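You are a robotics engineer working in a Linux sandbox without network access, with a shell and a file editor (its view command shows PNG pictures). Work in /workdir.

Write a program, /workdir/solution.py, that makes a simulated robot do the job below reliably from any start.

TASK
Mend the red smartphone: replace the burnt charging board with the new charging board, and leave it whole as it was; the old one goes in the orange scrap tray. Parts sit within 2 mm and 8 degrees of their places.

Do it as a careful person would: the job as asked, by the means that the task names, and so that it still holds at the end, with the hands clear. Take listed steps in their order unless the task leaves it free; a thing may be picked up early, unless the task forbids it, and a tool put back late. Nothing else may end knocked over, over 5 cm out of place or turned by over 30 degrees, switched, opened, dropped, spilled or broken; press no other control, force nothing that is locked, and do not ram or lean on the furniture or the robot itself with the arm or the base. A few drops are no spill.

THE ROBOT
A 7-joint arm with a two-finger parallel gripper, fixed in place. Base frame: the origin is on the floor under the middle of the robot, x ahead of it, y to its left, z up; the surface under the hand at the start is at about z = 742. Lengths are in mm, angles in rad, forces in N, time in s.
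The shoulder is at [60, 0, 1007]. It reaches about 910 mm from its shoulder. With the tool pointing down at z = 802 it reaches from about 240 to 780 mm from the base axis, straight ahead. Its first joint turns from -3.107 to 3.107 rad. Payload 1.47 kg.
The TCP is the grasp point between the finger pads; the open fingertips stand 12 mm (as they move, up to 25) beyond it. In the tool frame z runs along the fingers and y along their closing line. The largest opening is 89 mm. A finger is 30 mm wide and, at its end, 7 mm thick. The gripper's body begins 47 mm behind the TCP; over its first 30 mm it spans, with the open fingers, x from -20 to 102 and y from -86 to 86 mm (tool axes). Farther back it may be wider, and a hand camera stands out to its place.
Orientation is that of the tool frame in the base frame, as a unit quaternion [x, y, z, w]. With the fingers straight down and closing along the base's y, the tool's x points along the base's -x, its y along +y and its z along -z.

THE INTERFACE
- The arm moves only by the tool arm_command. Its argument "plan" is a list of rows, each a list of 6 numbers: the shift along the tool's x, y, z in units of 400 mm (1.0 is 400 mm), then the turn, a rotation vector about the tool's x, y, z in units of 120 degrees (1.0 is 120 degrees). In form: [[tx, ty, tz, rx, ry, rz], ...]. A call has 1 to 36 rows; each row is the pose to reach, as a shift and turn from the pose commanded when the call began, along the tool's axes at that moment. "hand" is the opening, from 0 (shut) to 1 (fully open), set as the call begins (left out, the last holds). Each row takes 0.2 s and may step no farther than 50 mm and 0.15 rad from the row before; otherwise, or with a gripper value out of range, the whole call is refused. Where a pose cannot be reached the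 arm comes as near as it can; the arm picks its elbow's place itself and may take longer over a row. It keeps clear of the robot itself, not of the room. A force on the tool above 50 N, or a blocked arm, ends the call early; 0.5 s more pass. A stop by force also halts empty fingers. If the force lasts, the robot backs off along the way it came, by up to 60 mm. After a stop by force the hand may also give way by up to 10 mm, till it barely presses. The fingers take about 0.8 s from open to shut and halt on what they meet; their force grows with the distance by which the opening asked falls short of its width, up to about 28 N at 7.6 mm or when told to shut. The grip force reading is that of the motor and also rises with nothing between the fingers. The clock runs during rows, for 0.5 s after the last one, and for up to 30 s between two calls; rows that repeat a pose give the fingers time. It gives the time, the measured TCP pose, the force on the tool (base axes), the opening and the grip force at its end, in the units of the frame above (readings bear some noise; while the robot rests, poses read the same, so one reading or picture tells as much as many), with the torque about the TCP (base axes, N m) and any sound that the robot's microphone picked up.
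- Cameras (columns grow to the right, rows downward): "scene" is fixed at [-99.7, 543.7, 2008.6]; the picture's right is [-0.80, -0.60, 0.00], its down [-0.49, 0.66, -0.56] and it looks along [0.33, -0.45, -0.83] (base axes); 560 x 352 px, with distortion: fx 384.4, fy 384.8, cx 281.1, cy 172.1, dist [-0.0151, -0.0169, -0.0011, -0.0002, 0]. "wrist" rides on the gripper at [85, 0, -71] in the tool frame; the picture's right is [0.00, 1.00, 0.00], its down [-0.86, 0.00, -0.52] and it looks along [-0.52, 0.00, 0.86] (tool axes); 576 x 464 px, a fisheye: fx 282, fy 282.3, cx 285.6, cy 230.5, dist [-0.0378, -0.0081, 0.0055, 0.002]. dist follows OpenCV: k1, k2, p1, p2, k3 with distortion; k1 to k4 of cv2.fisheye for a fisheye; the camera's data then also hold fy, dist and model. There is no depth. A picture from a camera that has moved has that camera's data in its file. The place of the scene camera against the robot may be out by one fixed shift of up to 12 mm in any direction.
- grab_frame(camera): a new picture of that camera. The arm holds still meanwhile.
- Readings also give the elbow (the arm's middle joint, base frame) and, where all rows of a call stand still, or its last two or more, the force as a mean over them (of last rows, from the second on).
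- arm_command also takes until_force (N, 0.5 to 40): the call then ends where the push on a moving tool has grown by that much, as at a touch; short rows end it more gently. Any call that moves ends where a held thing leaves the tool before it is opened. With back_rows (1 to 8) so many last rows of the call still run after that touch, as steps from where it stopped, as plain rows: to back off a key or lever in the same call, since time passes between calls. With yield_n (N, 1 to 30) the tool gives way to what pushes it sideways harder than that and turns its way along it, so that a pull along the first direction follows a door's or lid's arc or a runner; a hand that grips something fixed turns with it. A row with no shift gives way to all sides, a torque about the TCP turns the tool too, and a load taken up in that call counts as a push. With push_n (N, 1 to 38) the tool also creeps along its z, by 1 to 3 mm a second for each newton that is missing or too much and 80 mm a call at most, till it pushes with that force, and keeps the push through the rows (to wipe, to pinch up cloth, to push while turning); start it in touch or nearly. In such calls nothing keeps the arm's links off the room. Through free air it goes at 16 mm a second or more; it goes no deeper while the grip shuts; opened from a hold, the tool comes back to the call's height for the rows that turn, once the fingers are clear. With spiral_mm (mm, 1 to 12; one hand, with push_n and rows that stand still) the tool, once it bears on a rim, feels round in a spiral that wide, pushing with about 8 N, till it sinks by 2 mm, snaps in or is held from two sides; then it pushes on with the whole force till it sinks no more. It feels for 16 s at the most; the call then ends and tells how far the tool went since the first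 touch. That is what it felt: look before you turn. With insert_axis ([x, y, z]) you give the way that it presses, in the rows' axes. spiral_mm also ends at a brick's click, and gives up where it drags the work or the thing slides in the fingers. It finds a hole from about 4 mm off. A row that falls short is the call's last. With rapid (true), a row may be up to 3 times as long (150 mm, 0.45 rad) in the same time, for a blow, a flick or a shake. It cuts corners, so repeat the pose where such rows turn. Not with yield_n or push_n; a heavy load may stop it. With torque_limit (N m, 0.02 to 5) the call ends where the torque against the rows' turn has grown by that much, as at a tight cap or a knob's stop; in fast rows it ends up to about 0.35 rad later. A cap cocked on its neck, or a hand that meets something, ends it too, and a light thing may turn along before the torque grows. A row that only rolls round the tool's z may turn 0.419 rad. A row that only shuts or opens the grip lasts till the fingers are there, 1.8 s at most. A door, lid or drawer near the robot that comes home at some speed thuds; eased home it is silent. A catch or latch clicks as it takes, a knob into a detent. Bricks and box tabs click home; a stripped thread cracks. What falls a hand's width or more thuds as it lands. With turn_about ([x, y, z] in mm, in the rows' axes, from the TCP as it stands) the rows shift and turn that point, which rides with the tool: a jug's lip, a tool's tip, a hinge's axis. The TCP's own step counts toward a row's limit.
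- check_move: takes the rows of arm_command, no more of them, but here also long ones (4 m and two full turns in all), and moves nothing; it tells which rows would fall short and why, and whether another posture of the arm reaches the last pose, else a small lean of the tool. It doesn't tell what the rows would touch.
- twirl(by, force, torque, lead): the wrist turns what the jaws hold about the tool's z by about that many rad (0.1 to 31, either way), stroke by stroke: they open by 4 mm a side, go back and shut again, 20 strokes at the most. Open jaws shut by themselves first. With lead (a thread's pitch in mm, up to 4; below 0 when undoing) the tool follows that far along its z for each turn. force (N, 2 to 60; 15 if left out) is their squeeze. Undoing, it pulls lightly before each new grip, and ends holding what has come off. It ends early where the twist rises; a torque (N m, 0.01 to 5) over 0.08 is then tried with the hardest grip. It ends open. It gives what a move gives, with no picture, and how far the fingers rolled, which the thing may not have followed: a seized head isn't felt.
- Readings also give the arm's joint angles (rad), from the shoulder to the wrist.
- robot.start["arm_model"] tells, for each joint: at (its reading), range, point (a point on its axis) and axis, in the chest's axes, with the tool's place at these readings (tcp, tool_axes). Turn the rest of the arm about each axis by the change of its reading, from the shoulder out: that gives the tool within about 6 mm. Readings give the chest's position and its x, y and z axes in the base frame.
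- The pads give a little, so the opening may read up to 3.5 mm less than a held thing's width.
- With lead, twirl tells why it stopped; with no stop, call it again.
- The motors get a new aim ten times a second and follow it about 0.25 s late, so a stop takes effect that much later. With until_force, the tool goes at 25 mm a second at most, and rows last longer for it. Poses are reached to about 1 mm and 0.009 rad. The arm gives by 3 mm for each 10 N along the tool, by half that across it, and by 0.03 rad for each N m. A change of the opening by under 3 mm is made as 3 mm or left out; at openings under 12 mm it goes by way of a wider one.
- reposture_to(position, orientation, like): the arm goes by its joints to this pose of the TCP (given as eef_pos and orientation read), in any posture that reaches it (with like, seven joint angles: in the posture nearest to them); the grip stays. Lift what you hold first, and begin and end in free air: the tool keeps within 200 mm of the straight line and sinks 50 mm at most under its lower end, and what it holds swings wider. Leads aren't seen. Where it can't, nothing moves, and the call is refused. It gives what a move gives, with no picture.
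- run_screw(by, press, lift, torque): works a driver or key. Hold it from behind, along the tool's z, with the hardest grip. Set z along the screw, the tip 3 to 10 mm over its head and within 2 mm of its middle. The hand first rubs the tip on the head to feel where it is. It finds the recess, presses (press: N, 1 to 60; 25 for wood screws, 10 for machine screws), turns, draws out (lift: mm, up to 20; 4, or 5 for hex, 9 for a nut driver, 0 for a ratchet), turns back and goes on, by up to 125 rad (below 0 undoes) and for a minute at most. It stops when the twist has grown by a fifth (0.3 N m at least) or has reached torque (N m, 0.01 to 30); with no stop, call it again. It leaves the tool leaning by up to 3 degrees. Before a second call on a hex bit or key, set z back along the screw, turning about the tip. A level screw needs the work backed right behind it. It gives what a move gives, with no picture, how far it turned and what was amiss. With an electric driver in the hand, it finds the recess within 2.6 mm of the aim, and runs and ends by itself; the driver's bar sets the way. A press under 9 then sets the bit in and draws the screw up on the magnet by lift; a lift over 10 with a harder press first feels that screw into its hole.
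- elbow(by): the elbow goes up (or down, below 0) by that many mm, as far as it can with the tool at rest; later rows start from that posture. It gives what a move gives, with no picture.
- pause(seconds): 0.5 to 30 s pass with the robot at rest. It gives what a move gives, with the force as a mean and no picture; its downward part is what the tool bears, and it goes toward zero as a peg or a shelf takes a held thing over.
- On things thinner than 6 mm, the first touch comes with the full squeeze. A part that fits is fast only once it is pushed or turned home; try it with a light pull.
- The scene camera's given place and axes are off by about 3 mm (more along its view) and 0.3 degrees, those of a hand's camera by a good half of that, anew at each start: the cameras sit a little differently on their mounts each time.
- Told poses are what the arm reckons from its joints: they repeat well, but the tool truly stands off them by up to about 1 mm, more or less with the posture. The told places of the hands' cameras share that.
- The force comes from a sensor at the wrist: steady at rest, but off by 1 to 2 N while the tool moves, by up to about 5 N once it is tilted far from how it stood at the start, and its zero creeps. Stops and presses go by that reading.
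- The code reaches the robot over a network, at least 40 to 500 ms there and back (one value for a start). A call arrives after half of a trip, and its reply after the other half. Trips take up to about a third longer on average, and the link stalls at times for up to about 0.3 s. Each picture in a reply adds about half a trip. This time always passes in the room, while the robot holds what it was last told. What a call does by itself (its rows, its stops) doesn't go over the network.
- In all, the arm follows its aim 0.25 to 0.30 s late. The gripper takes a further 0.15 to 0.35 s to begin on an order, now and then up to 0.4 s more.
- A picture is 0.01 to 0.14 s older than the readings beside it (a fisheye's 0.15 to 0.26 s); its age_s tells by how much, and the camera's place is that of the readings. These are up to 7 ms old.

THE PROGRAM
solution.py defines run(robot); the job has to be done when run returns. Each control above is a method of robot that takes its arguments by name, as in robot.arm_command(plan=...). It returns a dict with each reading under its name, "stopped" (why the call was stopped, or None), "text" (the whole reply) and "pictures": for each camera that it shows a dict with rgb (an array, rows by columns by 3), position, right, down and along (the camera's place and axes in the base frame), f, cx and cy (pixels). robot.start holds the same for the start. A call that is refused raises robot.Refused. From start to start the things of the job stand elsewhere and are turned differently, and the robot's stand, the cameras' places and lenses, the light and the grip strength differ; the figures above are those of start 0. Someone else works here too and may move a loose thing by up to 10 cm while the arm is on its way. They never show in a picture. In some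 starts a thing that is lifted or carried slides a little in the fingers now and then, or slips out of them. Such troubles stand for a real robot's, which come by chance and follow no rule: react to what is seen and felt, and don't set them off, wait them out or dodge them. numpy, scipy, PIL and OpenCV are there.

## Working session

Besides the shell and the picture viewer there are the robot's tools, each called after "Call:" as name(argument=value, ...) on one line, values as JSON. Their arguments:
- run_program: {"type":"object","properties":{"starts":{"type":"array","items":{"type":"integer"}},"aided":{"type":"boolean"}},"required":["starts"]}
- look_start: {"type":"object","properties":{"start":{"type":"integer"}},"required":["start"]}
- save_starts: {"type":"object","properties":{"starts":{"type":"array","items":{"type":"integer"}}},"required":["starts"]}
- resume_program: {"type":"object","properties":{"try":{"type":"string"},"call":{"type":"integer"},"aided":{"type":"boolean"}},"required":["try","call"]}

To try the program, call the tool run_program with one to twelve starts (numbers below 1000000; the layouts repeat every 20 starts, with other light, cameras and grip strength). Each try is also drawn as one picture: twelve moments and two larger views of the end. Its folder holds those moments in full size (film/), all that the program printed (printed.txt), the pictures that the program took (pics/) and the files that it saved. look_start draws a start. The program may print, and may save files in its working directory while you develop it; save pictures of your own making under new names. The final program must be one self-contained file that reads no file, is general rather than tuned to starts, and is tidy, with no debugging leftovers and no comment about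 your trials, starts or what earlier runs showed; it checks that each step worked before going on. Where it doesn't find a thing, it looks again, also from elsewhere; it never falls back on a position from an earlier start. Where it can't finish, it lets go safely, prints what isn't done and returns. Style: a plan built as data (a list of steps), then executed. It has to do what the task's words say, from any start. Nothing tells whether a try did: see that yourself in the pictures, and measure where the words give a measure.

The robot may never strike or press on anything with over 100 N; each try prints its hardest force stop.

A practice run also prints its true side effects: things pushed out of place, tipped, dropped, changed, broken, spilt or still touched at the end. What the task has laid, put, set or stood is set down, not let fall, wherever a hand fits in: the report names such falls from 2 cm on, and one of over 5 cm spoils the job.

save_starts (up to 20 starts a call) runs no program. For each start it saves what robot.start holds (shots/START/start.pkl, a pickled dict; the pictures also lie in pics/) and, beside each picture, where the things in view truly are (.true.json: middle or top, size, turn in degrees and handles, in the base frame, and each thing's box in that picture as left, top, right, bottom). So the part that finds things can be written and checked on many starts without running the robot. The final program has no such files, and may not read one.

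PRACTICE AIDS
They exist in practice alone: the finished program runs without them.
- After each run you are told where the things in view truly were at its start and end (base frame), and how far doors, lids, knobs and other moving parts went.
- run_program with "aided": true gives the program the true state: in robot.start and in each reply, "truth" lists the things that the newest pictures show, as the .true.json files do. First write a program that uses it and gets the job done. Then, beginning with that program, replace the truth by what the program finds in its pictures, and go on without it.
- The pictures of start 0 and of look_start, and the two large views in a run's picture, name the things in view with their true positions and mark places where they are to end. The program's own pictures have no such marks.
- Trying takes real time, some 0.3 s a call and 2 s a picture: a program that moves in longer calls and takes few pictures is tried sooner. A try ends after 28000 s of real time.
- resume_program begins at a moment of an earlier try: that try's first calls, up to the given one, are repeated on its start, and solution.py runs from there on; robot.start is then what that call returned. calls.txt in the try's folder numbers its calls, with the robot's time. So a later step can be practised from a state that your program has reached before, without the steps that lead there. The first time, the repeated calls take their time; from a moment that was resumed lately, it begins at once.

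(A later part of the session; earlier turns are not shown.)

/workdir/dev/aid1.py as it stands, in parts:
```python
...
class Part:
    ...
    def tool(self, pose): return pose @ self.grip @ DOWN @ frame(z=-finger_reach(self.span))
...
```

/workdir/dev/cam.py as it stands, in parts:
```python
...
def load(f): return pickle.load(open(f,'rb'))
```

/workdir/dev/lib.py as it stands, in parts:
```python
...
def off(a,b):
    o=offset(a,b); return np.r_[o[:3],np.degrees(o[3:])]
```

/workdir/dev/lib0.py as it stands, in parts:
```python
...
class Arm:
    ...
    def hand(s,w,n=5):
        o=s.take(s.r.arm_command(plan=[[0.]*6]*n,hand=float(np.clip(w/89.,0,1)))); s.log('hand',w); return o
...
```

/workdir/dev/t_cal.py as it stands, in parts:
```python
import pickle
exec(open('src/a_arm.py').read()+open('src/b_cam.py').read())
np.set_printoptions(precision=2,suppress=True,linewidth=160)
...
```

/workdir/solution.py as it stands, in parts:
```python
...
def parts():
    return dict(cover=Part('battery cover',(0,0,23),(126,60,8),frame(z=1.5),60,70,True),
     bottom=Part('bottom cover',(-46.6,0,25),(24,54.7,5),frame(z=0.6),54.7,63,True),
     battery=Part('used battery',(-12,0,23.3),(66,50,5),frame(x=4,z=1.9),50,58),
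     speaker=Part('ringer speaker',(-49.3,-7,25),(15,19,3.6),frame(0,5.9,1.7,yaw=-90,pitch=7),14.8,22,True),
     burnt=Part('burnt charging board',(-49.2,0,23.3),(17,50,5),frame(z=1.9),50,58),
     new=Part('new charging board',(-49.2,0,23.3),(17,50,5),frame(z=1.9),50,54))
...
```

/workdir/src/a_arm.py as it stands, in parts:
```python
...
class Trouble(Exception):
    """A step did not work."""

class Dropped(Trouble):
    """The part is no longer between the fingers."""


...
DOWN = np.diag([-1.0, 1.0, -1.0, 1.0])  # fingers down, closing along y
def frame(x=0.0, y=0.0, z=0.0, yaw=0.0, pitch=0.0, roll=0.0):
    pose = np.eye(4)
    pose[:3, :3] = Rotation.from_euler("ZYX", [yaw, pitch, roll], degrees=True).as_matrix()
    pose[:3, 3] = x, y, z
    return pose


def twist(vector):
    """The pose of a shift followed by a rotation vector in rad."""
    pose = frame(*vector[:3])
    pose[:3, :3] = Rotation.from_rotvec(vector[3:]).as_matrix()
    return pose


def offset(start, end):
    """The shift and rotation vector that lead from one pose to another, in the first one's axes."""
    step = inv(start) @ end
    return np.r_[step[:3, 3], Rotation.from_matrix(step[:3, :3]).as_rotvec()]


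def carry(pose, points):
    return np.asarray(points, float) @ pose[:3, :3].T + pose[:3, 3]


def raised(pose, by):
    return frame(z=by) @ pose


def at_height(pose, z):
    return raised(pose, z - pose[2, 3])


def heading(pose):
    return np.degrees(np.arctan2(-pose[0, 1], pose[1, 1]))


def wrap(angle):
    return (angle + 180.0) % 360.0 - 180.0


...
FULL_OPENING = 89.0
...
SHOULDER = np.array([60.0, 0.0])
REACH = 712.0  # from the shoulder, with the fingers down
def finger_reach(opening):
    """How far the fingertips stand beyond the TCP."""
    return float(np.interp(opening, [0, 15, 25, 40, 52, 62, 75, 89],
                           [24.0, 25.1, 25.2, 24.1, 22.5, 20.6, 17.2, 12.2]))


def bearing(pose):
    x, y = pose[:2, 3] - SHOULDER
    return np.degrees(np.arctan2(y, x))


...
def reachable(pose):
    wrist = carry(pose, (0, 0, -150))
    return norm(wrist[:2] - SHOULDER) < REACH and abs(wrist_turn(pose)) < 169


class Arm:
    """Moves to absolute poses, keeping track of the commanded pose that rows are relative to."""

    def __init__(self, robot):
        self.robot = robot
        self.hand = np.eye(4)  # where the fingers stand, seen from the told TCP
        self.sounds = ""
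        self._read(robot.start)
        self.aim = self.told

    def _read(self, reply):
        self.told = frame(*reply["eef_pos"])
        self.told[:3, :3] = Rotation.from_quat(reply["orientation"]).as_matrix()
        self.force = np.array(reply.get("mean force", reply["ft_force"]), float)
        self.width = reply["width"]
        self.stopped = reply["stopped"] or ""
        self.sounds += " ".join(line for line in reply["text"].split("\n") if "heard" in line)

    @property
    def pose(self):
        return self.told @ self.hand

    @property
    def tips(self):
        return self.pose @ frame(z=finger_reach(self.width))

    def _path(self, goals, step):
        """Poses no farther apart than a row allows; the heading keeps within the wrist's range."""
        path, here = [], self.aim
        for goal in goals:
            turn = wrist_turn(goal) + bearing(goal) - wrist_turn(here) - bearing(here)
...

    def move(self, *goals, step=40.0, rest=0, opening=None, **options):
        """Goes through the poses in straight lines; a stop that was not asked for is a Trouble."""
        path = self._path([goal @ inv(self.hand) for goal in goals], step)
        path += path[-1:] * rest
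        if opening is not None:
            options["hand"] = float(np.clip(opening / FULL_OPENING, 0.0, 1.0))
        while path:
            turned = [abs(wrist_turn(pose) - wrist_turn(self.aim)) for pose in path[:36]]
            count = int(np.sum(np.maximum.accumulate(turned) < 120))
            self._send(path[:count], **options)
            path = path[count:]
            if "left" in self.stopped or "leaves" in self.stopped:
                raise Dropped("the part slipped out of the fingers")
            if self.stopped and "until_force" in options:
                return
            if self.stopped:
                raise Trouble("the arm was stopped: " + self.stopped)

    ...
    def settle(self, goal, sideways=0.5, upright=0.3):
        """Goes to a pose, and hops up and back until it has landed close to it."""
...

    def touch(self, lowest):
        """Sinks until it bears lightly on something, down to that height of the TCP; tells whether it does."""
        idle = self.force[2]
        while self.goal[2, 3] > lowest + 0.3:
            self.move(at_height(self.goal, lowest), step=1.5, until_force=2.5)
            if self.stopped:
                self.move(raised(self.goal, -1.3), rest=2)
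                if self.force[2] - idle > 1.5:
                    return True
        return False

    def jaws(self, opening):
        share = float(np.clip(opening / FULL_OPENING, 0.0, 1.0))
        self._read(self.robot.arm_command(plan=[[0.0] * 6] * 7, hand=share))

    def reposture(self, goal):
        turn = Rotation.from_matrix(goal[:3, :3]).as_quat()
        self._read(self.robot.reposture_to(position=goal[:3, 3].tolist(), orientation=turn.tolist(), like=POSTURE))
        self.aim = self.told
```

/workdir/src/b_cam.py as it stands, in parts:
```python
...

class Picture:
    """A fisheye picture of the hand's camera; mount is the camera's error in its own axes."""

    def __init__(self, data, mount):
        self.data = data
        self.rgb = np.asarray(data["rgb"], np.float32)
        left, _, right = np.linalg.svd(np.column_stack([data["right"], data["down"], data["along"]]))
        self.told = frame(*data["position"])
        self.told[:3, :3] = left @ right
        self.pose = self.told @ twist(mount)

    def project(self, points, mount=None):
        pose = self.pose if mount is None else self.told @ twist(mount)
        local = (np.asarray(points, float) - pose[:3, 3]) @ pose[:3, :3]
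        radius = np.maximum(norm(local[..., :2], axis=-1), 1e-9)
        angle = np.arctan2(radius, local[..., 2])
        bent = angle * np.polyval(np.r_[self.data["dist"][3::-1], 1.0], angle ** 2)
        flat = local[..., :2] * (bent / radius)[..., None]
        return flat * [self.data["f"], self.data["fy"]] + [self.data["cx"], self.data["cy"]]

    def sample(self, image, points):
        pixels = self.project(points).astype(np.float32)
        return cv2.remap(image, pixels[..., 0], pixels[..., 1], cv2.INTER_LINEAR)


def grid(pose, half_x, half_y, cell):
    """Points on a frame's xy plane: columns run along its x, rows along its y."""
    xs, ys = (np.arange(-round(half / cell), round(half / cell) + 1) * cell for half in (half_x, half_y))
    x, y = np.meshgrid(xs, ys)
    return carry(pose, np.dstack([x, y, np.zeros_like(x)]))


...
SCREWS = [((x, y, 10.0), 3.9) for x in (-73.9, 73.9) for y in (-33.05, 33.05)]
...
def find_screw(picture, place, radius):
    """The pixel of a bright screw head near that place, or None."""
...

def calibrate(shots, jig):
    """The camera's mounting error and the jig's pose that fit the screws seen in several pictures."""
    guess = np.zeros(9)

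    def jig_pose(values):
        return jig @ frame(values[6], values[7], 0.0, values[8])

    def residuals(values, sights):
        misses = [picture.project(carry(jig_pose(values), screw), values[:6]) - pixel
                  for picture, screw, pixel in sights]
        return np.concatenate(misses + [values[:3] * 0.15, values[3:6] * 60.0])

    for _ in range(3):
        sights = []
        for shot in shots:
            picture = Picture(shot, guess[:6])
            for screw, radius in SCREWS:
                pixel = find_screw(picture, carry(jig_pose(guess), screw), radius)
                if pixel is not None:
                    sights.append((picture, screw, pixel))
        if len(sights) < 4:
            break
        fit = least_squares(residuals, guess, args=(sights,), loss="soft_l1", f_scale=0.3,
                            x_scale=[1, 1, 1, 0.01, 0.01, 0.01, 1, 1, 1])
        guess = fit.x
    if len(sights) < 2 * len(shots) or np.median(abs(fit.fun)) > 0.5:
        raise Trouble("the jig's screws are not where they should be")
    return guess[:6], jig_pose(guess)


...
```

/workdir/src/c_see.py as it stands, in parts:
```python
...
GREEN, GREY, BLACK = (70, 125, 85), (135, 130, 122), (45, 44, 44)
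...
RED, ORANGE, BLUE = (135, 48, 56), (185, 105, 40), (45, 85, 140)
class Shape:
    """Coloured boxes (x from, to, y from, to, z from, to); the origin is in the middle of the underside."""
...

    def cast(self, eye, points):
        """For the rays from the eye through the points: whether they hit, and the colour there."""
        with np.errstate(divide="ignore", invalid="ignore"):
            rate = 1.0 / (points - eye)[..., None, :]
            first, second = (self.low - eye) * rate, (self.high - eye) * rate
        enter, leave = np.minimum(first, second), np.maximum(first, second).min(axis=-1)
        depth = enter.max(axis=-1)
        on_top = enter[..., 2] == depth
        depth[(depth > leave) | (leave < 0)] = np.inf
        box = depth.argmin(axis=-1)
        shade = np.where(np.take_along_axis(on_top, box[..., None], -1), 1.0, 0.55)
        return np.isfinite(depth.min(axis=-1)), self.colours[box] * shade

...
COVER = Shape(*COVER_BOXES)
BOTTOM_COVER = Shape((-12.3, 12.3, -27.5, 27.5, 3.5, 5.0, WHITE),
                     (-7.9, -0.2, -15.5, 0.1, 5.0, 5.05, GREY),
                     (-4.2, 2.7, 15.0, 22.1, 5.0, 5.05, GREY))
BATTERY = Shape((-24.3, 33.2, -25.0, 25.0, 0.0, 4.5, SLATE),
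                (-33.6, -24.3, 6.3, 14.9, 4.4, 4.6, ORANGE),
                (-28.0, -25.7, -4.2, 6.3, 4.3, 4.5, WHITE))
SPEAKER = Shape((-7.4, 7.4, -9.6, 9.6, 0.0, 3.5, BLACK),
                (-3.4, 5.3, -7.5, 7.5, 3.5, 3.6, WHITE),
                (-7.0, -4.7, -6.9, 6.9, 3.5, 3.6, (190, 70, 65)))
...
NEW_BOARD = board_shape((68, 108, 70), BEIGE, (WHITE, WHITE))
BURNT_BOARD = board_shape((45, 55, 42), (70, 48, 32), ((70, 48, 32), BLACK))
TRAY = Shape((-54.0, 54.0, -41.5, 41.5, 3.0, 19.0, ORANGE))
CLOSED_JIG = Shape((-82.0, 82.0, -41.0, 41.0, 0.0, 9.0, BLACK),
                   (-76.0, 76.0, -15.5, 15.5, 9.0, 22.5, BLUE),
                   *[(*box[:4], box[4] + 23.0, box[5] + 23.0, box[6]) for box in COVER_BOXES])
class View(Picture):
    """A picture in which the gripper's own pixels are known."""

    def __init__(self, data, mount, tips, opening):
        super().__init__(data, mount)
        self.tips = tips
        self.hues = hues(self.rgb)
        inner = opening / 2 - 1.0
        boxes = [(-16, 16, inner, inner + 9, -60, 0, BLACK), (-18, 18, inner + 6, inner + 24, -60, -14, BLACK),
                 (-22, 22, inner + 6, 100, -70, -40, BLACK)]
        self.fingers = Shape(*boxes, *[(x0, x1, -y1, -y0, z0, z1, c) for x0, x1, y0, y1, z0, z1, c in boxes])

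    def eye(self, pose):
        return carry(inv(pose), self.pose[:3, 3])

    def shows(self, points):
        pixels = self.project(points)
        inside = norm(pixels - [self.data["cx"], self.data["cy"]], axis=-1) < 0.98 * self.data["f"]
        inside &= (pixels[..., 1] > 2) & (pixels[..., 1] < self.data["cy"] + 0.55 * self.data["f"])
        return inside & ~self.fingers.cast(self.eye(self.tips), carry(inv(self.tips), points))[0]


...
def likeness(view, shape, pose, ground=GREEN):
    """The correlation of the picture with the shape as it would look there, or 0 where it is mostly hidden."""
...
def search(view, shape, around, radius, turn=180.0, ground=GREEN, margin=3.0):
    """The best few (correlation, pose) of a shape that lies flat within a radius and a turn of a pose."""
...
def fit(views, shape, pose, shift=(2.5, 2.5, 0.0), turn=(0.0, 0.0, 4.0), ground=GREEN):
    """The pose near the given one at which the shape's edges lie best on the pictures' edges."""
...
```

```bash
cd /workdir
python3 - <<'E'
s=open('src/b_cam.py').read()
a=s.index("class Picture"); b=s.index("    def project")
s=s[:a]+'''def camera_mount(start):
    """The pose of the hand's camera in the tool frame, as it is told."""
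    data = start["pictures"]["wrist"]
    camera = frame(*data["position"])
    camera[:3, :3] = Rotation.from_matrix(np.column_stack([data["right"], data["down"], data["along"]])).as_matrix()
    return inv(told_pose(start)) @ camera


class Picture:
    """A fisheye picture of the hand's camera, taken at a pose of the tool."""

    def __init__(self, data, tool, mount):
        self.data, self.tool, self.mount = data, tool, mount
        self.rgb = np.asarray(data["rgb"], np.float32)

    @property
    def pose(self):
        return self.tool @ self.mount

'''+s[b:]
s=s.replace('''    def project(self, points, mount=None):
        pose = self.pose if mount is None else self.told @ twist(mount)
''','''    def project(self, points):
        pose = self.pose
''')
a=s.index("def calibrate")
s=s[:a]+'''def calibrate(pictures, jig):
    """The camera's mount and the jig's pose that fit the screws seen in several pictures."""
    told = pictures[0].mount

    def apply(values):
        for picture in pictures:
            picture.mount = told @ twist(values[:6])
        return jig @ frame(values[6], values[7], 0.0, values[8])

    def residuals(values, sights):
        pose = apply(values)
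        misses = [picture.project(carry(pose, screw)) - pixel for picture, screw, pixel in sights]
        return np.concatenate(misses + [values[:3] * 0.15, values[3:6] * 80.0])

    values = np.zeros(9)
    for _ in range(3):
        pose = apply(values)
        sights = [(picture, screw, find_screw(picture, carry(pose, screw), radius))
                  for picture in pictures for screw, radius in SCREWS]
        sights = [sight for sight in sights if sight[2] is not None]
        if len(sights) < 4:
            break
        values = least_squares(residuals, values, args=(sights,), loss="soft_l1", f_scale=0.4,
                               x_scale=[1, 1, 1, 0.01, 0.01, 0.01, 1, 1, 1]).x
    if len(sights) < 2 * len(pictures) or np.median(abs(residuals(values, sights))) > 0.7:
        raise Trouble("the jig's screws are not where they should be")
    return told @ twist(values[:6]), apply(values)
'''
open('src/b_cam.py','w').write(s)
s=open('src/a_arm.py').read()
s=s.replace('''class Arm:
''','''def told_pose(reply):
    pose = frame(*reply["eef_pos"])
    pose[:3, :3] = Rotation.from_quat(reply["orientation"]).as_matrix()
    return pose


class Arm:
''')
s=s.replace('''        self.hand = np.eye(4)  # where the fingers stand, seen from the told TCP
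''','').replace('''        self.told = frame(*reply["eef_pos"])
        self.told[:3, :3] = Rotation.from_quat(reply["orientation"]).as_matrix()
''','''        self.pose = told_pose(reply)
''').replace('''    @property
    def pose(self):
        return self.told @ self.hand

''','').replace('''    @property
    def goal(self):
        return self.aim @ self.hand

''','').replace("[goal @ inv(self.hand) for goal in goals]","goals").replace("self.told","self.pose").replace("self.goal","self.aim")
open('src/a_arm.py','w').write(s)
s=open('src/c_see.py').read()
s=s.replace('''    def __init__(self, data, mount, tips, opening):
        super().__init__(data, mount)
        self.tips = tips
''','''    def __init__(self, data, tool, mount, opening):
        super().__init__(data, tool, mount)
        self.tips = tool @ frame(z=finger_reach(opening))
''')
open('src/c_see.py','w').write(s)
E
cat > dev/g10.py <<'E'
from lib import *
runs={0:'019_start0',1:'020_start1',2:'020_start2',3:'020_start3',7:'020_start7',12:'020_start12',16:'020_start16'}
Lp=lambda f:pickle.load(open(f,'rb'))
def finger_shift(picture, tips, opening):
    cell, sides = 0.1, []
    for sign in (-1, 1):
        strip = grid(tips @ frame(15, sign * (opening / 2 + 7), -9, pitch=90), 4, 4, cell)
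        profile = picture.sample(picture.rgb, strip)[..., 1].mean(axis=1)
        slope = np.maximum(sign * np.gradient(profile), 0); slope = np.maximum(slope - 0.4 * slope.max(), 0)
        sides.append((slope @ np.arange(len(slope)) / slope.sum() - len(slope) // 2) * cell)
    strip = grid(tips @ frame(15, opening / 2 + 4.5, 0, pitch=90), 6, 1, cell); profile = picture.sample(picture.rgb, strip)[..., 1].mean(axis=0)
    return np.array([np.mean(sides),(np.argmax(abs(np.gradient(profile)))-60)*cell])
def V(d,m):
    T=frame(*d['p']); T[:3,:3]=d['R']; return View(d['pic'],T,m,d['w'])
for s,r in runs.items():
    D=[Lp(f'../runs/{r}/j{k}.pkl') for k in range(9)]; m0=camera_mount(Lp(f'../shots/{s}/start.pkl'))
    J=np.array([t for t in D[0]['truth'] if t['name']=='battery cover'][0]['centre'],float)
    g=Lp(f'../runs/{r}/g0.pkl')
    for sel in (range(9),(1,2,5,6,8)):
        m,jig=calibrate([V(D[i],m0) for i in sel],frame(J[0]+1,J[1]-1,742))
        v=V(Lp(f'../runs/{r}/f15.pkl'),m); vg=V(g,m)
        print(s,off(m0,m),'jig',jig[:2,3]-J[:2],round(heading(jig),2),'fing',finger_shift(v,v.tips,15),'grip y',round(g['p'][1]-J[1],1),'cover',off(jig@frame(z=23),fit([vg],COVER,jig@frame(z=23),ground=BLACK))[[0,1,5]])
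E
cd dev; python3 g10.py
```

```text
0 [-1.95  0.63 -1.68  0.2  -0.17  0.05] jig [ 0.15 -0.2 ] -0.14 fing [0.04 1.8 ] grip y -0.1 cover [ 1.13  0.2  -0.18]
0 [-2.08  0.52 -1.61  0.2  -0.17  0.03] jig [ 0.03 -0.2 ] -0.07 fing [-0.06  1.6 ] grip y -0.1 cover [ 1.07  0.07 -0.23]
1 [-0.15 -1.51  0.8   0.01  0.08  0.15] jig [-0.13 -0.65] 0.06 fing [-0.16  2.  ] grip y -0.7 cover [ 1.85 -0.14 -0.22]
1 [-0.36 -1.49  0.77  0.04  0.13  0.06] jig [-0.18 -0.51] 0.18 fing [-0.24  1.9 ] grip y -0.7 cover [ 1.78 -0.35 -0.25]
2 [-1.91  1.49  1.6  -0.2  -0.03 -0.04] jig [ 0.08 -0.65] -0.24 fing [0.14 2.4 ] grip y -0.3 cover [ 0.83  0.48 -0.27]
2 [-2.17  1.15  1.48 -0.32  0.04 -0.17] jig [ 0.01 -0.55] -0.06 fing [0.07 2.3 ] grip y -0.3 cover [ 1.68  0.3  -0.07]
3 [ 1.11  2.   -2.37  0.27 -0.19  0.13] jig [-0.66 -0.49] -0.11 fing [0.17 2.7 ] grip y -0.4 cover [ 0.87  0.23 -0.23]
3 [ 1.48  2.34 -2.52  0.37 -0.31  0.4 ] jig [-0.53 -0.76] -0.37 fing [0.23 3.1 ] grip y -0.4 cover [ 0.86  0.52 -0.29]
7 [ 2.2   1.12 -1.11 -0.1   0.02 -0.13] jig [ 0.27 -1.21] -0.02 fing [-0.05  2.9 ] grip y -1.0 cover [ 0.75  0.19 -0.08]
7 [ 2.39  0.75 -1.06 -0.21 -0.07 -0.  ] jig [ 0.3  -1.48] -0.17 fing [-0.08  2.7 ] grip y -1.0 cover [ 0.56  0.39 -0.06]
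12 [ 2.28  2.15 -0.53  0.41  0.05 -0.  ] jig [-0.02  0.02] 0.1 fing [0.17 2.1 ] grip y -0.1 cover [ 2.43  0.2  -0.19]
12 [ 2.41  2.24 -0.59  0.47 -0.03 -0.08] jig [-0.17  0.14] 0.2 fing [0.15 2.2 ] grip y -0.1 cover [ 2.45  0.02 -0.2 ]
16 [ 0.37 -0.1  -1.5   0.48  0.24  0.01] jig [ 0.08 -0.08] 0.04 fing [0.14 2.4 ] grip y -0.2 cover [ 1.04  0.12 -0.25]
16 [ 0.81 -0.29 -1.6   0.44  0.07 -0.05] jig [ 0.06 -0.1 ] 0.03 fing [0.25 2.1 ] grip y -0.2 cover [ 1.03  0.22 -0.26]
```

```bash
cd /workdir && cat > src/d_bench.py <<'E'


# ---------------------------------------------------------------- the things of the job

@dataclass
class Part:
    name: str
    shape: Shape
    seat: np.ndarray  # its pose in the jig's frame
    grip: np.ndarray  # the middle of the fingertips' edges, in its own frame
    span: float  # its width between the fingers
    snaps: bool = False
    seated: bool = True
    pose: np.ndarray = None  # where it was last seen or left
    held: np.ndarray = None  # its pose in the tool frame while it is in the hand
    square: bool = False  # it is held just as its seat needs it


def phone_parts():
    board_seat, board_grip = frame(-49.0, 0.0, 23.3), frame(z=1.9)
    # The speaker is taken with a lean, so that the fingers clear the board's sockets.
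    speaker_grip = frame(0.0, 5.9, 1.7, yaw=-90.0, pitch=7.0)
    parts = [Part("battery cover", COVER, frame(0.0, 0.0, 23.0), frame(z=1.5), 60.0, snaps=True),
             Part("bottom cover", BOTTOM_COVER, frame(-46.6, 0.0, 25.0), frame(z=0.6), 54.7, snaps=True),
             Part("battery", BATTERY, frame(-12.0, 0.0, 23.3), frame(4.0, 0.0, 1.9), 50.0),
             Part("speaker", SPEAKER, frame(-50.0, -7.0, 25.0), speaker_grip, 14.8, snaps=True),
             Part("burnt board", BURNT_BOARD, board_seat, board_grip, 50.0),
             Part("new board", NEW_BOARD, board_seat, board_grip, 50.0, seated=False)]
    return {part.name: part for part in parts}


TABLE_Z = 742.0  # roughly; the true height is felt on the phone
PHONE_TOP, FENCE_TOP, TRAY_FLOOR = 31.0, 24.7, 4.0  # above the mat
TRAVEL = 65.0  # the TCP's height above the mat: clear of everything, yet low enough for a harmless slip
LOOKOUTS = [(440, 340), (480, 100), (220, 500), (440, -200), (200, -450)]
SCREW_VIEWS = [(-70, 0, 68, 0), (-10, 0, 108, 0), (-50, 0, 70, -90), (-10, -20, 108, -90), (-30, 0, 108, -180),
               (-50, 0, 66, 0)]
MAP_HALF, MAP_CELL = np.array([210.0, 270.0]), 2.0


def level(pose, z=None):
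    return frame(pose[0, 3], pose[1, 3], pose[2, 3] if z is None else z, heading(pose))


def lean(pose):
    return np.degrees(np.arccos(np.clip(pose[2, 2], -1.0, 1.0)))


def drawn_in(pose):
    """The pose, brought toward the robot as far as its reach asks."""
    way = carry(pose, (0, 0, -150))[:2] - SHOULDER
    return frame(*(way * min(0.0, (REACH - 5) / norm(way) - 1))) @ pose


def either_way(tool):
    """The tool's pose or its half turn, which grips alike; the camera keeps to the robot's side if it can."""
    for pose in sorted((tool, tool @ frame(yaw=180)), key=lambda pose: abs(wrap(heading(pose) + 40))):
        if reachable(pose):
            return pose
    raise Trouble("a place is out of reach")


class Bench:
    """What the robot knows of the workplace, and the ways in which it looks at it."""

    def __init__(self, robot):
        self.robot = robot
        self.arm = Arm(robot)
        self.mount = camera_mount(robot.start)
        self.parts = phone_parts()
        self.jig = self.tray = self.cells = self.free = None

    @property
    def mat(self):
        return self.jig[2, 3]

    @property
    def in_hand(self):
        return next((part for part in self.parts.values() if part.held is not None), None)

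    def travel(self, goal, height=TRAVEL, opening=None):
        """Rises, then goes over to that height above a pose."""
        z = self.mat + height
        self.arm.move(at_height(self.arm.aim, max(self.mat + TRAVEL, self.arm.aim[2, 3])), step=20)
        self.arm.move(at_height(goal, z), opening=opening, rest=1)

    def look(self, pose=None):
        if pose is not None:
            self.arm.move(drawn_in(pose), rest=1)
        data = self.robot.grab_frame(camera="wrist")["pictures"]["wrist"]
        view = View(data, self.arm.pose, self.mount, self.arm.width)
        if self.free is not None:
            self.note_free_mat(view)
        return view

    def look_at(self, place, yaw=0.0, height=TRAVEL + 10, beyond=35.0):
        """A picture of a place that is clear of the fingers."""
        tool = drawn_in(frame(*place[:3, 3], yaw) @ frame(beyond) @ DOWN)
        if not reachable(tool):
            tool = frame(*tool[:3, 3], bearing(tool) - 20) @ DOWN
        self.travel(tool, height)
        return self.look()

    def overviews(self):
        """Pictures of the whole mat, one after the other, each from elsewhere."""
        for x, y, yaw in ((-60, -40, -20), (-60, 90, -20), (-20, 0, -90)):
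            self.travel(self.arm.aim, 150)
            yield self.look(self.jig @ frame(x, y, 190, yaw, 12) @ DOWN)

    # ---- free places on the mat

    def note_free_mat(self, view):
        ray = self.cells - view.pose[:3, 3]
        shown = view.shows(self.cells) & (norm(ray[..., :2], axis=-1) < -1.1 * ray[..., 2])
        part = self.in_hand
        if part:
            pose = view.tool @ part.held
            shown &= ~part.shape.padded(5).cast(view.eye(pose), carry(inv(pose), self.cells))[0]
        red, green, blue = np.moveaxis(view.sample(cv2.blur(view.rgb, (2, 2)), self.cells), -1, 0)
        self.free[shown] = (green > 1.15 * np.maximum(red, blue))[shown]

    def room_for(self, half):
        """For each cell of the mat, how much bare mat there is round a rectangle of that half size."""
        kernel = np.ones(2 * np.int32(half[::-1] / MAP_CELL) + 1, np.uint8)
        fits = cv2.erode(cv2.medianBlur(np.uint8(self.free), 3), kernel, borderValue=0)
        return cv2.distanceTransform(fits, cv2.DIST_L2, 5) * MAP_CELL

    def free_spot(self, part, rather=None):
        """A pose on bare mat near the phone, where the part can lie with room for the open fingers."""
        pads = carry(part.grip, [(x, y, 0) for x in (-15, 15) for y in (-part.span / 2 - 12, part.span / 2 + 12)])
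        room = self.room_for(np.maximum(abs(pads[:, :2]).max(axis=0), part.shape.half))
        local = carry(inv(self.jig), self.cells)
        # The hand's body has to stay off the tall instruments and the leaflet behind the mat.
        room[(local[..., 0] > 80) | ((local[..., 0] > 10) & (local[..., 1] < -130))] = 0
        cost = norm(local - (-40, 0, 0), axis=-1) - 6 * np.minimum(room, 26)
        if rather is not None:
            cost[(norm(self.cells - rather[:3, 3], axis=-1) < 1) & (room >= 8)] = -np.inf
        for index in np.argsort(np.where(room >= 6, cost, np.inf), axis=None)[:np.sum(room >= 6)]:
            spot = frame(*self.cells.reshape(-1, 3)[index], heading(self.jig))
            if reachable(spot @ part.grip @ DOWN):
                return spot
        raise Trouble("there is no free place on the mat")

    # ---- finding things

    def find_jig(self):
        """Finds the closed phone in its jig, feels its height and calibrates the camera on the jig's screws."""
        arm = self.arm
        for index, (x, y) in enumerate(LOOKOUTS):
            place = frame(x, y, TABLE_Z, min(0.0, bearing(frame(x, y)) - 25))
            lookout = place @ frame(z=270, pitch=15) @ DOWN
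            if index == 0:
                arm.reposture(lookout)
            overview = self.look(lookout)
            score, jig = search(overview, CLOSED_JIG, place @ frame(40), 260, margin=10)[0]
            if score > 0.6:
                closer = self.look(frame(*jig[:3, 3]) @ frame(-50, 0, 190, -10, 10) @ DOWN)
                score, jig = search(closer, CLOSED_JIG, jig, 30, margin=10)[0]
                if score > 0.65:
                    break
        else:
            raise Trouble("the red phone is nowhere to be seen")
        arm.move(jig @ frame(-20, 0, PHONE_TOP + 50) @ DOWN, opening=15, rest=1)
        if not arm.touch(45):
            raise Trouble("the phone can't be felt")
        self.jig = at_height(jig, arm.lowest - PHONE_TOP)
        self.travel(arm.aim, 110, opening=FULL_OPENING)
        views = [self.look(self.jig @ frame(*pose) @ DOWN) for pose in SCREW_VIEWS]
        guess = fit(views, CLOSED_JIG, self.jig, (5, 5, 0), (0, 0, 4))
        self.mount, self.jig = calibrate(views, guess)
        self.cells = grid(self.jig, *MAP_HALF, MAP_CELL)
        self.free = np.zeros(self.cells.shape[:2], bool)
        for view in (overview, closer):
            view.mount = self.mount
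            self.note_free_mat(view)
        return closer

    def find_tray(self):
        """Looks for the tray from close by, and from above the mat if it is not where it was."""
        def guesses():
            if self.tray is not None:
                yield self.tray
            for view in self.overviews():
                score, pose = search(view, TRAY, level(self.jig), 250, 90, margin=8)[0]
                if score > 0.5:
                    yield pose

        for pose in guesses():
            for radius in (110, 30):
                view = self.look_at(pose, beyond=50)
                last, (score, pose) = pose, search(view, TRAY, pose, radius, 90, margin=8)[0]
                if score < 0.5:
                    break
                if norm(offset(last, pose)[:3]) < 25:
                    self.tray = fit([view], TRAY, pose, (7, 7, 0), (0, 0, 6))
                    return
        raise Trouble("the scrap tray is nowhere to be seen")

    def in_tray(self, pose):
        return self.tray is not None and np.all(abs(offset(self.tray, pose)[:2]) < TRAY.half - 8)

    def on_jig(self, pose):
        return np.all(abs(offset(self.jig, pose)[:2]) < CLOSED_JIG.half)

    def ground_at(self, pose):
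        return GREY if self.on_jig(pose) else ORANGE if self.in_tray(pose) else GREEN

    def confirm(self, part, pose):
        """Looks whether the part still lies flat, about where it was left; gives its pose or None."""
        view = self.look_at(pose, heading(pose @ part.grip), TRAVEL, beyond=10)
        ground = self.ground_at(pose)
        found = fit([view], part.shape, search(view, part.shape, pose, 8, 10, ground)[0][1], ground=ground)
        likely = likeness(view, part.shape, found, ground) > 0.6
        return found if likely and norm(offset(pose, found)[:3]) < 5 else None

    def examine(self, part, guess):
        """Measures the whole pose of a part that lies anyhow near a guess, from two sides; gives it or None."""
        ground = self.ground_at(guess)
        first = self.look_at(guess)
        score, guess = search(first, part.shape, guess, 25, ground=ground)[0]
        if score < 0.35:
            return None
        views = [first, self.look_at(guess, -90)]
        ray = (first.pose[:3, 3] - guess[:3, 3]) / (first.pose[2, 3] - guess[2, 3])

        def merit(pose):
            return np.mean([likeness(view, part.shape, pose, ground) for view in views])

        starts = [frame(*(rise * ray)) @ guess for rise in np.arange(self.mat - guess[2, 3], 14, 2.0)]
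        rough = sorted(starts, key=merit)[-3:]
        tilt = np.degrees(np.arctan2(7.0, part.shape.half[::-1]))
        pose = max((fit(views, part.shape, start, (2.5, 2.5, 2), (*tilt, 5), ground) for start in rough), key=merit)
        flat = fit(views, part.shape, level(pose, self.mat), ground=ground)
        pose = flat if merit(flat) > merit(pose) - 0.03 else pose
        pose = max((pose, pose @ frame(yaw=180)), key=merit)
        return pose if merit(pose) > 0.55 else None

    def sightings(self, part, view):
        """Where a picture seems to show the part, on the mat or on the phone, the likeliest first."""
        found = search(view, part.shape, level(self.jig), 260)
        found += search(view, part.shape, self.jig @ frame(z=FENCE_TOP), 85, ground=GREY, margin=1)
        return [pose for score, pose in sorted(found, key=lambda item: -item[0])[:3] if score > 0.42]

    def find(self, part, sure=True):
        """Brings the pose of a loose part up to date; it is sought all over the mat if it has gone."""
        def attempts():
            if part.pose is not None:
                if sure:
                    yield self.confirm(part, part.pose)
                yield self.examine(part, part.pose)
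            for view in self.overviews():
                for guess in self.sightings(part, view):
                    yield self.examine(part, guess)

        part.pose = next((pose for pose in attempts() if pose is not None), None)
        if part.pose is None:
            raise Lost(f"the {part.name} is nowhere to be seen")
E
cat > src/e_job.py <<'E'


# ---------------------------------------------------------------- handling

def tool_for(pose, grip, span):
    """The TCP's pose at which the shut fingers hold a part in that grip."""
    return pose @ grip @ DOWN @ frame(z=-finger_reach(span))


def shut_on(bench, part, pose, span, slack=1.5):
    """Shuts the fingers, and tells whether they hold something of the part's width."""
    bench.arm.jaws(0)
    if abs(bench.arm.width - span) > slack:
        return False
    part.held = inv(bench.arm.pose) @ pose
    return True


def let_go(bench, part):
    arm = bench.arm
    part.pose, part.held = arm.pose @ part.held, None
    arm.jaws(arm.width + 7)
    arm.move(raised(arm.aim, 12), step=4, holding=False)


def check_hold(bench, width):
    if abs(bench.arm.width - width) > 2.0:
        raise Dropped("the part is not held as it was")


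def take_out(bench, part):
    """Grips a part in the phone just above the fences round it, and draws it off its catch."""
    arm = bench.arm
    seat = bench.jig @ part.seat
    tool = tool_for(seat, part.grip, part.span)
    bench.travel(tool, opening=part.span + 8)
    arm.move(raised(tool, 8))
    for rise in (0.0, 0.5, -0.4):
        arm.settle(raised(tool, rise))
        if shut_on(bench, part, seat, part.span):
            break
        arm.jaws(part.span + 8)
    else:
        raise Trouble(f"the fingers find no hold on the {part.name}")
    arm.sounds = ""
    part.seated = False
    arm.move(raised(arm.aim, 21), step=1.5 if part.snaps else 3)
    check_hold(bench, part.span)


def grips(part):
    """Ways to take a loose part, as (grip, width): its own first, then others for where that has no room."""
    yield part.grip, part.span
    upright = level(part.grip, 0.0)
    upright[:2, 3] = 0
    length = 2 * abs(upright[:2, 0]) @ part.shape.half
    yield upright, part.span
    for shift in (9, -9):
        yield upright @ frame(shift), part.span
    if length < FULL_OPENING - 10:
        for shift in (0, 12, -12):
            yield upright @ frame(yaw=90) @ frame(shift), length


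def pick_up(bench, part):
    """Takes a loose part from where it was last seen."""
    arm = bench.arm
    flat = part.pose[2, 3] < bench.mat + 0.3 and lean(part.pose) < 1
    corners = carry(part.pose, [(x, y, 0) for x in (-1, 1) for y in (-1, 1)] * np.r_[part.shape.half, 0])
    floor = max(corners[:, 2].min(), bench.mat + (FENCE_TOP + 0.4 if corners[:, 2].min() > bench.mat + 18 else 0))
    for grip, span in grips(part):
        own = grip is part.grip
        if own and not flat:
            continue
        tool = either_way(tool_for(level(part.pose, floor), grip, span))
        bench.travel(tool, max(TRAVEL, floor - bench.mat + 45), opening=span + (5 if flat else 9))
        arm.move(raised(arm.aim, floor + part.shape.height + 5 - arm.lowest))
        on_mat = floor < bench.mat + 1.5
        touched = arm.touch(arm.lowest - (bench.mat - 3 if on_mat else floor + 0.5))
        if arm.lowest > floor + (1.2 if flat else 2.2):
            continue
        pose = at_height(part.pose, arm.lowest) if flat else part.pose
        if own:
            arm.settle(raised(tool, arm.lowest - floor))
        elif touched:
            arm.move(raised(arm.aim, 2.5))
        if not shut_on(bench, part, pose, span, 1.5 if own else 4.0):
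            arm.jaws(span + 9)
            raise Trouble(f"the fingers missed the {part.name}")
        part.square, width = own, arm.width
        arm.move(raised(arm.aim, 20), step=5)
        check_hold(bench, width)
        return
    raise Trouble(f"the fingers have no room round the {part.name}")


def measure_hold(bench, part, ground):
    """How far the held part sits along the pads from where it is thought to; None if it doesn't sit square."""
    view = bench.look()
    pose = view.tool @ part.held
    seen = fit([view], part.shape, pose, (2.5, 2.5, 0), (0, 0, 1), ground)
    shift = offset(view.tool, seen)[:3] - part.held[:3, 3]
    return shift if abs(shift[1]) < 1.2 and abs(shift[0]) < 2.2 else None


def set_down(bench, part, pose, leeway):
    """Lowers the held part until it bears and lets go; gives False if it bears too high."""
    arm = bench.arm
    tool = pose @ inv(part.held)
    arm.move(raised(tool, 9))
    arm.touch(14)
    if arm.pose[2, 3] > tool[2, 3] + leeway:
        return False
    arm.move(raised(arm.aim, 1.0))
    let_go(bench, part)
    part.pose = level(part.pose, pose[2, 3])
    return True


def upright_pose(bench, part, place):
    """The pose at which the held part comes to rest on a place, with the lean that it has in the hand."""
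    now = bench.arm.aim @ part.held
    pose = frame(yaw=heading(place) - heading(now)) @ now
    corners = carry(pose, [(x, y, 0) for x in (-1, 1) for y in (-1, 1)] * np.r_[part.shape.half, 0])
    pose[:3, 3] = place[:3, 3] + (0, 0, pose[2, 3] - corners[:, 2].min())
    return pose


def lay_aside(bench, part):
    """Sets the held part down on a bare spot of the mat."""
    spot = bench.free_spot(part)
    for attempt in range(5):
        pose = upright_pose(bench, part, spot)
        if not reachable(pose @ inv(part.held)):
            pose = upright_pose(bench, part, spot @ frame(yaw=-30))
        bench.travel(pose @ inv(part.held))
        bench.look()
        chosen, spot = spot, bench.free_spot(part, rather=spot)
        if np.allclose(chosen, spot):
            if set_down(bench, part, pose, 3.0 + 3 * attempt):
                part.pose = level(part.pose, bench.mat)
                bench.find(part)
                return
            bench.free[norm(bench.cells - spot[:3, 3], axis=-1) < 25] = False
            spot = bench.free_spot(part)
    raise Trouble(f"the {part.name} can't be set down")


def scrap(bench, part):
    """Sets the held part down in the middle of the tray, with the fingers along the tray's length."""
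    bench.find_tray()
    across = heading(bench.arm.aim) - heading(bench.arm.aim @ part.held)
    tool = either_way(bench.tray @ frame(yaw=90) @ DOWN)
    pose = upright_pose(bench, part, frame(*tool[:2, 3], bench.mat + TRAY_FLOOR, heading(tool) - across))
    bench.travel(pose @ inv(part.held))
    bench.arm.move(raised(pose @ inv(part.held), 24))
    if bench.arm.touch(15) or not set_down(bench, part, pose, 6.0):
        raise Trouble("the way into the tray is blocked")
    bench.find(part)
    if not bench.in_tray(part.pose):
        raise Trouble(f"the {part.name} is not in the tray")


def feel_in(arm, tool):
    """Lowers the held part with a light push, and circles until it has sunk to its depth; tells whether it has."""
    pushed = raised(tool, -1.2)
    arm.move(pushed, step=1.5, rest=2)
    for radius in (0.9, 1.6, None):
        if arm.pose[2, 3] - tool[2, 3] < 0.6:
            return True
        if radius:
            ring = [frame(radius * np.cos(turn), radius * np.sin(turn)) @ pushed for turn in np.arange(9) * np.pi / 4]
            arm.move(*ring, pushed, rest=2)
    return False


def push_home(arm, idle, most):
    """Pushes straight down, step by step, until a catch snaps or the push is that hard; tells whether it snapped."""
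    for _ in range(16):
        push = arm.force - idle
        if "snap" in arm.sounds or push[2] > most:
            break
        arm.move(frame(0.15 * push[0], 0.15 * push[1], -2.0) @ arm.aim, rest=2)
    arm.move(raised(arm.pose, -0.5), step=3)
    return "snap" in arm.sounds


def refit(bench, part):
    """Puts the held part into its seat."""
    arm = bench.arm
    shift = measure_hold(bench, part, GREEN) if part.square else None
    if shift is None:
        lay_aside(bench, part)
        raise Trouble(f"the {part.name} has to be taken anew")
    held = inv(tool_for(np.eye(4), part.grip, part.span))
    held = min((held, frame(yaw=180) @ held), key=lambda pose: norm(offset(pose, part.held)[3:]))
    held[[0, 2], 3] = (part.held[:3, 3] + shift)[[0, 2]]
    part.held = held
    seat = bench.jig @ part.seat
    tool = seat @ inv(held)
    bench.travel(tool)
    arm.settle(raised(tool, 8))
    measure_hold(bench, part, GREY)
    arm.sounds, idle = "", arm.force
    sunk = feel_in(arm, tool)
    if part.snaps:
        sunk = push_home(arm, idle, 30.0)
    if not sunk:
        arm.move(raised(tool, 15), step=4)
        lay_aside(bench, part)
        raise Trouble(f"the {part.name} did not go into its seat")
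    let_go(bench, part)
    part.seated = True
    if bench.confirm(part, seat) is None:
        print("not confirmed", part.name)


def move_part(bench, part, deliver):
    """Takes a part and delivers it; after a mishap it is sought and taken anew."""
    sure = part.name != "new board"
    for _ in range(7):
        try:
            if part.seated:
                take_out(bench, part)
            elif part.held is None:
                bench.find(part, sure)
                pick_up(bench, part)
            deliver(bench, part)
            return
        except Lost:
            raise
        except Dropped as trouble:
            print(f"{part.name}: {trouble}")
            part.pose, part.held, sure = level(bench.arm.pose @ part.held, bench.mat), None, False
            bench.arm.jaws(bench.arm.width + 8)
            bench.travel(bench.arm.aim, opening=FULL_OPENING)
        except Trouble as trouble:
            print(f"{part.name}: {trouble}")
            sure = True
    raise Trouble(f"the {part.name} could not be moved")


PLAN = [("battery cover", lay_aside), ("bottom cover", lay_aside), ("battery", lay_aside), ("speaker", lay_aside),
        ("burnt board", scrap),
        ("new board", refit), ("speaker", refit), ("battery", refit), ("bottom cover", refit), ("battery cover", refit)]


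def run(robot):
    bench = Bench(robot)
    view = bench.find_jig()
    bench.tray = search(view, TRAY, level(bench.jig), 250, 90, margin=8)[0][1]
    bench.parts["new board"].pose = search(view, NEW_BOARD, level(bench.jig), 260)[0][1]
    for name, deliver in PLAN:
        move_part(bench, bench.parts[name], deliver)
    bench.travel(bench.arm.aim, 150, opening=FULL_OPENING)
E
python3 - <<'E'
s=open('src/a_arm.py').read()
s=s.replace('''class Dropped(Trouble):''','''class Lost(Trouble):
    """A thing can't be found."""


class Dropped(Trouble):''')
s=s.replace('''    @property
    def tips(self):
        return self.pose @ frame(z=finger_reach(self.width))
''','''    @property
    def lowest(self):
        """The height of the fingertips' lowest corner."""
        return carry(self.pose, [(x, 0, finger_reach(self.width)) for x in (-15, 15)])[:, 2].min()
''')
s=s.replace('''    def touch(self, lowest):
        """Sinks until it bears lightly on something, down to that height of the TCP; tells whether it does."""
        idle = self.force[2]
''','''    def touch(self, depth):
        """Sinks by that much at most, until it bears lightly on something; tells whether it does."""
        idle, lowest = self.force[2], self.aim[2, 3] - depth
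''')
s=s.replace("opening=None, **options):","opening=None, holding=True, **options):")
s=s.replace('''            if "left" in self.stopped or "leaves" in self.stopped:
                raise Dropped("the part slipped out of the fingers")
''','''            if "left" in self.stopped:
                if holding:
                    raise Dropped("the part slipped out of the fingers")
                return self.move(goals[-1], step=step)
''')
open('src/a_arm.py','w').write(s)
s=open('src/c_see.py').read()
s=s.replace('''    def cast(self''','''    def padded(self, by):
        return Shape((*np.ravel([-self.half - by, self.half + by], "F"), -by, self.height + by, BLACK))

    def cast(self''')
open('src/c_see.py','w').write(s)
E
cat > dev/hook.py <<'E'


# ---- development hooks
import pickle, sys, time, os
np.set_printoptions(precision=2,suppress=True,linewidth=200)
LOG=open('log.txt','w')
def log(*a): print(*a,file=LOG,flush=True)
def off(a,b):
    o=offset(a,b); return np.r_[o[:3],np.degrees(o[3:])]
TN={'battery':'used battery','speaker':'ringer speaker','burnt board':'burnt charging board','new board':'new charging board'}
G=dict(n=0,T={},bench=None,calls=0,t=0)
class Spy:
    def __init__(s,r): s.r=r; s.start=r.start; s.Refused=r.Refused
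    def __getattr__(s,k):
        f=getattr(s.r,k)
        def g(**kw):
            o=f(**kw); G['calls']+=1; G['t']=o.get('t',G['t'])
            for t in o.get('truth',[]) or []: G['T'][t['name']]=t
            G['truth']=o.get('truth')
            h=[l for l in o['text'].split('\n') if 'heard' in l]
            if k=='arm_command' and (h or (o['stopped'] and ('until_force' not in kw or 'left' in o['stopped']))): log('    ! call',G['calls'],h,o['stopped'],'w',o['width'],o['ft_force'])
            return o
        return g
def rel(p):
    b=G['bench']; 
    if p is None or b.jig is None: return None
    return np.r_[(inv(b.jig)@p)[:3,3],wrap(heading(p)-heading(b.jig)),lean(p)]
def truth(part):
    t=G['T'].get(TN.get(part.name,part.name)); b=G['bench']
    return '' if not t else f"truth {np.array(t['centre'])-b.jig[:3,3].round()} {wrap(t['yaw']+90)} {t['tilt']}"
_look=Bench.look
def look(self,pose=None):
    G['bench']=self; v=_look(self,pose); G['n']+=1
    fr=sys._getframe(1); names=[]
    while fr and len(names)<4:
        if fr.f_code.co_name not in('w','look_at','attempts','guesses','<genexpr>','<listcomp>'): names.append(fr.f_code.co_name)
        fr=fr.f_back
    tag=f"{G['n']:03d}_{names[0]}_{G.get('part','')}".replace(' ','')
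    pickle.dump(dict(pic=v.data,tool=v.tool,w=self.arm.width,truth=G['truth'],mount=self.mount,jig=self.jig,tray=self.tray,call=G['calls'],free=None if self.free is None else np.packbits(self.free),P={k:(p.pose,p.held,p.seated,p.square) for k,p in self.parts.items()}),open(tag+'.pkl','wb'))
    return v
Bench.look=look
def trace(owner,name,after=None,before=None):
    f=getattr(owner,name) if not isinstance(owner,dict) else owner[name]
    def w(*a,**k):
        if before: before(*a,**k)
        r=f(*a,**k)
        if after: after(r,*a,**k)
        return r
    w.__name__=name
    if isinstance(owner,dict): owner[name]=w
    else: setattr(owner,name,w)
g_=globals()
def _mp(b,p,d): G['part']=p.name; log(f"== {p.name} {d.__name__} call {G['calls']} t {G['t']} pic {G['n']}")
trace(g_,'move_part',before=_mp)
trace(Bench,'find_jig',lambda r,b:log('jig',b.jig[:3,3],round(heading(b.jig),2),'mount',off(camera_mount(b.robot.start),b.mount)))
trace(Bench,'find_tray',lambda r,b:log('  tray',rel(b.tray),G['T'].get('orange scrap tray')))
trace(Bench,'confirm',lambda r,b,p,pose,*a:log('  confirm',G['n'],rel(r),None if r is None else off(pose,r)[[0,1,5]],truth(p)))
trace(Bench,'examine',lambda r,b,p,pose:log('  examine',G['n'],rel(pose),'->',rel(r),truth(p)))
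trace(g_,'shut_on',lambda r,b,p,pose,*a:log('  shut',r,'w',b.arm.width,'off',off(tool_for(pose,p.grip,p.span),b.arm.pose),'F',b.arm.force,'z',round(pose[2,3]-b.mat,2)))
trace(g_,'measure_hold',lambda r,b,p,*a:log('  hold',G['n'],r,truth(p),rel(b.arm.pose@p.held)))
trace(g_,'set_down',lambda r,b,p,pose,l:log('  down',r,rel(pose)))
def _fi(arm,tool,*a): G['tool']=tool; G['idle']=arm.force
def _fo(r,*a): G['tool']=None; log('  ->',r)
trace(g_,'feel_in',lambda r,*a:log('  sunk',r),_fi); trace(g_,'push_home',_fo); trace(g_,'let_go',before=lambda *a:G.update(tool=None))
def _mv(r,arm,*a,**k):
    if G.get('tool') is not None: log('     ',arm.pose[:3,3]-G['tool'][:3,3],arm.force-G['idle'])
trace(Arm,'move',_mv)
_run=run
def run(robot):
    try: _run(Spy(robot))
    finally: log('end calls',G['calls'],'t',G['t'],'cpu',round(time.process_time()))
_print=print
def print(*a,**k):
    _print(*a,**k)
    if 'file' not in k: log('PRINT',*a)
E
cat > build.sh <<'E'
#!/bin/sh
# ./build.sh -> clean solution.py ; ./build.sh dev [extra.py] -> with logging hooks
cd /workdir; cat src/[a-z]_*.py > solution.py
if [ "$1" = dev ]; then cat dev/hook.py $2 >> solution.py; fi
python3 -m py_compile solution.py
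E
chmod +x build.sh; ./build.sh dev
cat > dev/g11.py <<'E'
from lib import *
Lp=lambda f:pickle.load(open(f,'rb'))
runs={0:'019_start0',1:'020_start1',2:'020_start2',3:'020_start3',7:'020_start7',12:'020_start12',16:'020_start16',19:'020_start19'}
def V(d,m):
    T=frame(*d['p']); T[:3,:3]=d['R']; return View(d['pic'],T,m,d['w'])
for s,r in runs.items():
    m=camera_mount(Lp(f'../shots/{s}/start.pkl')); d=Lp(f'../runs/{r}/ov0.pkl'); v=V(d,m); v1=V(Lp(f'../runs/{r}/ov1.pkl'),m)
    T={t['name']:t for t in d['truth']}; J=frame(*T['battery cover']['centre'][:2],742); out=[]
    for vv,S,ar,a,k,nm in ((v,CLOSED_JIG,frame(480,340,742),(260,),dict(margin=10),'battery cover'),(v1,TRAY,J,(250,90),dict(margin=8),'scrap tray'),(v1,NEW_BOARD,J,(260,),{},'new charging board')):
        t=time.time(); f=search(vv,S,ar,*a,**k); c=T.get(nm)
        out.append(f"{np.round([x[0] for x in f],2)} {c and (f[0][1][:2,3]-c['centre'][:2]).round()} {c and round(wrap(heading(f[0][1])-c['yaw']-90))} {time.time()-t:.1f}s")
    print(s,*out,sep=' | ')
E
cd dev; python3 g11.py
```

```text
0 | [0.88 0.88 0.57] [2. 0.] 0 1.6s | [0.82 0.73 0.52] [-0.  3.] -88 1.2s | [0.86 0.45 0.42] [0. 4.] -2 7.0s
1 | [0.91 0.91 0.59] [0. 2.] 0 1.2s | [0.75 0.53 0.49] [1. 1.] -91 0.8s | [0.47 0.41 0.39] [-3.  1.] -14 6.2s
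2 | [0.93 0.93 0.61] [-5.  0.] 0 1.2s | [0.73 0.53 0.5 ] [-3.  1.] -90 0.8s | [0.42 0.4  0.39] [-68. 245.] -102 7.2s
3 | [0.91 0.91 0.59] [-2.  0.] 0 1.4s | [0.79 0.79 0.52] [-1.  1.] -90 1.1s | [0.41 0.41 0.4 ] None None 7.3s
7 | [0.91 0.91 0.58] [-8. -5.] 0 1.4s | [0.73 0.57 0.53] [-1. -2.] 89 1.2s | [0.42 0.41 0.39] [-74. 278.] -70 7.4s
12 | [0.87 0.87 0.57] [-5. -5.] 0 1.5s | [0.81 0.81 0.53] [ 1. -3.] -90 1.2s | [0.88 0.48 0.44] [-1. -3.] -1 7.1s
16 | [0.9  0.89 0.59] [ 0. -5.] 0 1.3s | [0.84 0.8  0.53] [ 1. -1.] -92 0.9s | [0.87 0.45 0.42] [ 2. -1.] 0 7.4s
19 | [0.92 0.91 0.59] [-2. -2.] 0 1.5s | [0.91 0.53 0.52] [-0. -2.] -89 1.2s | [0.51 0.4  0.38] [ 3. -3.] -8 7.7s
```

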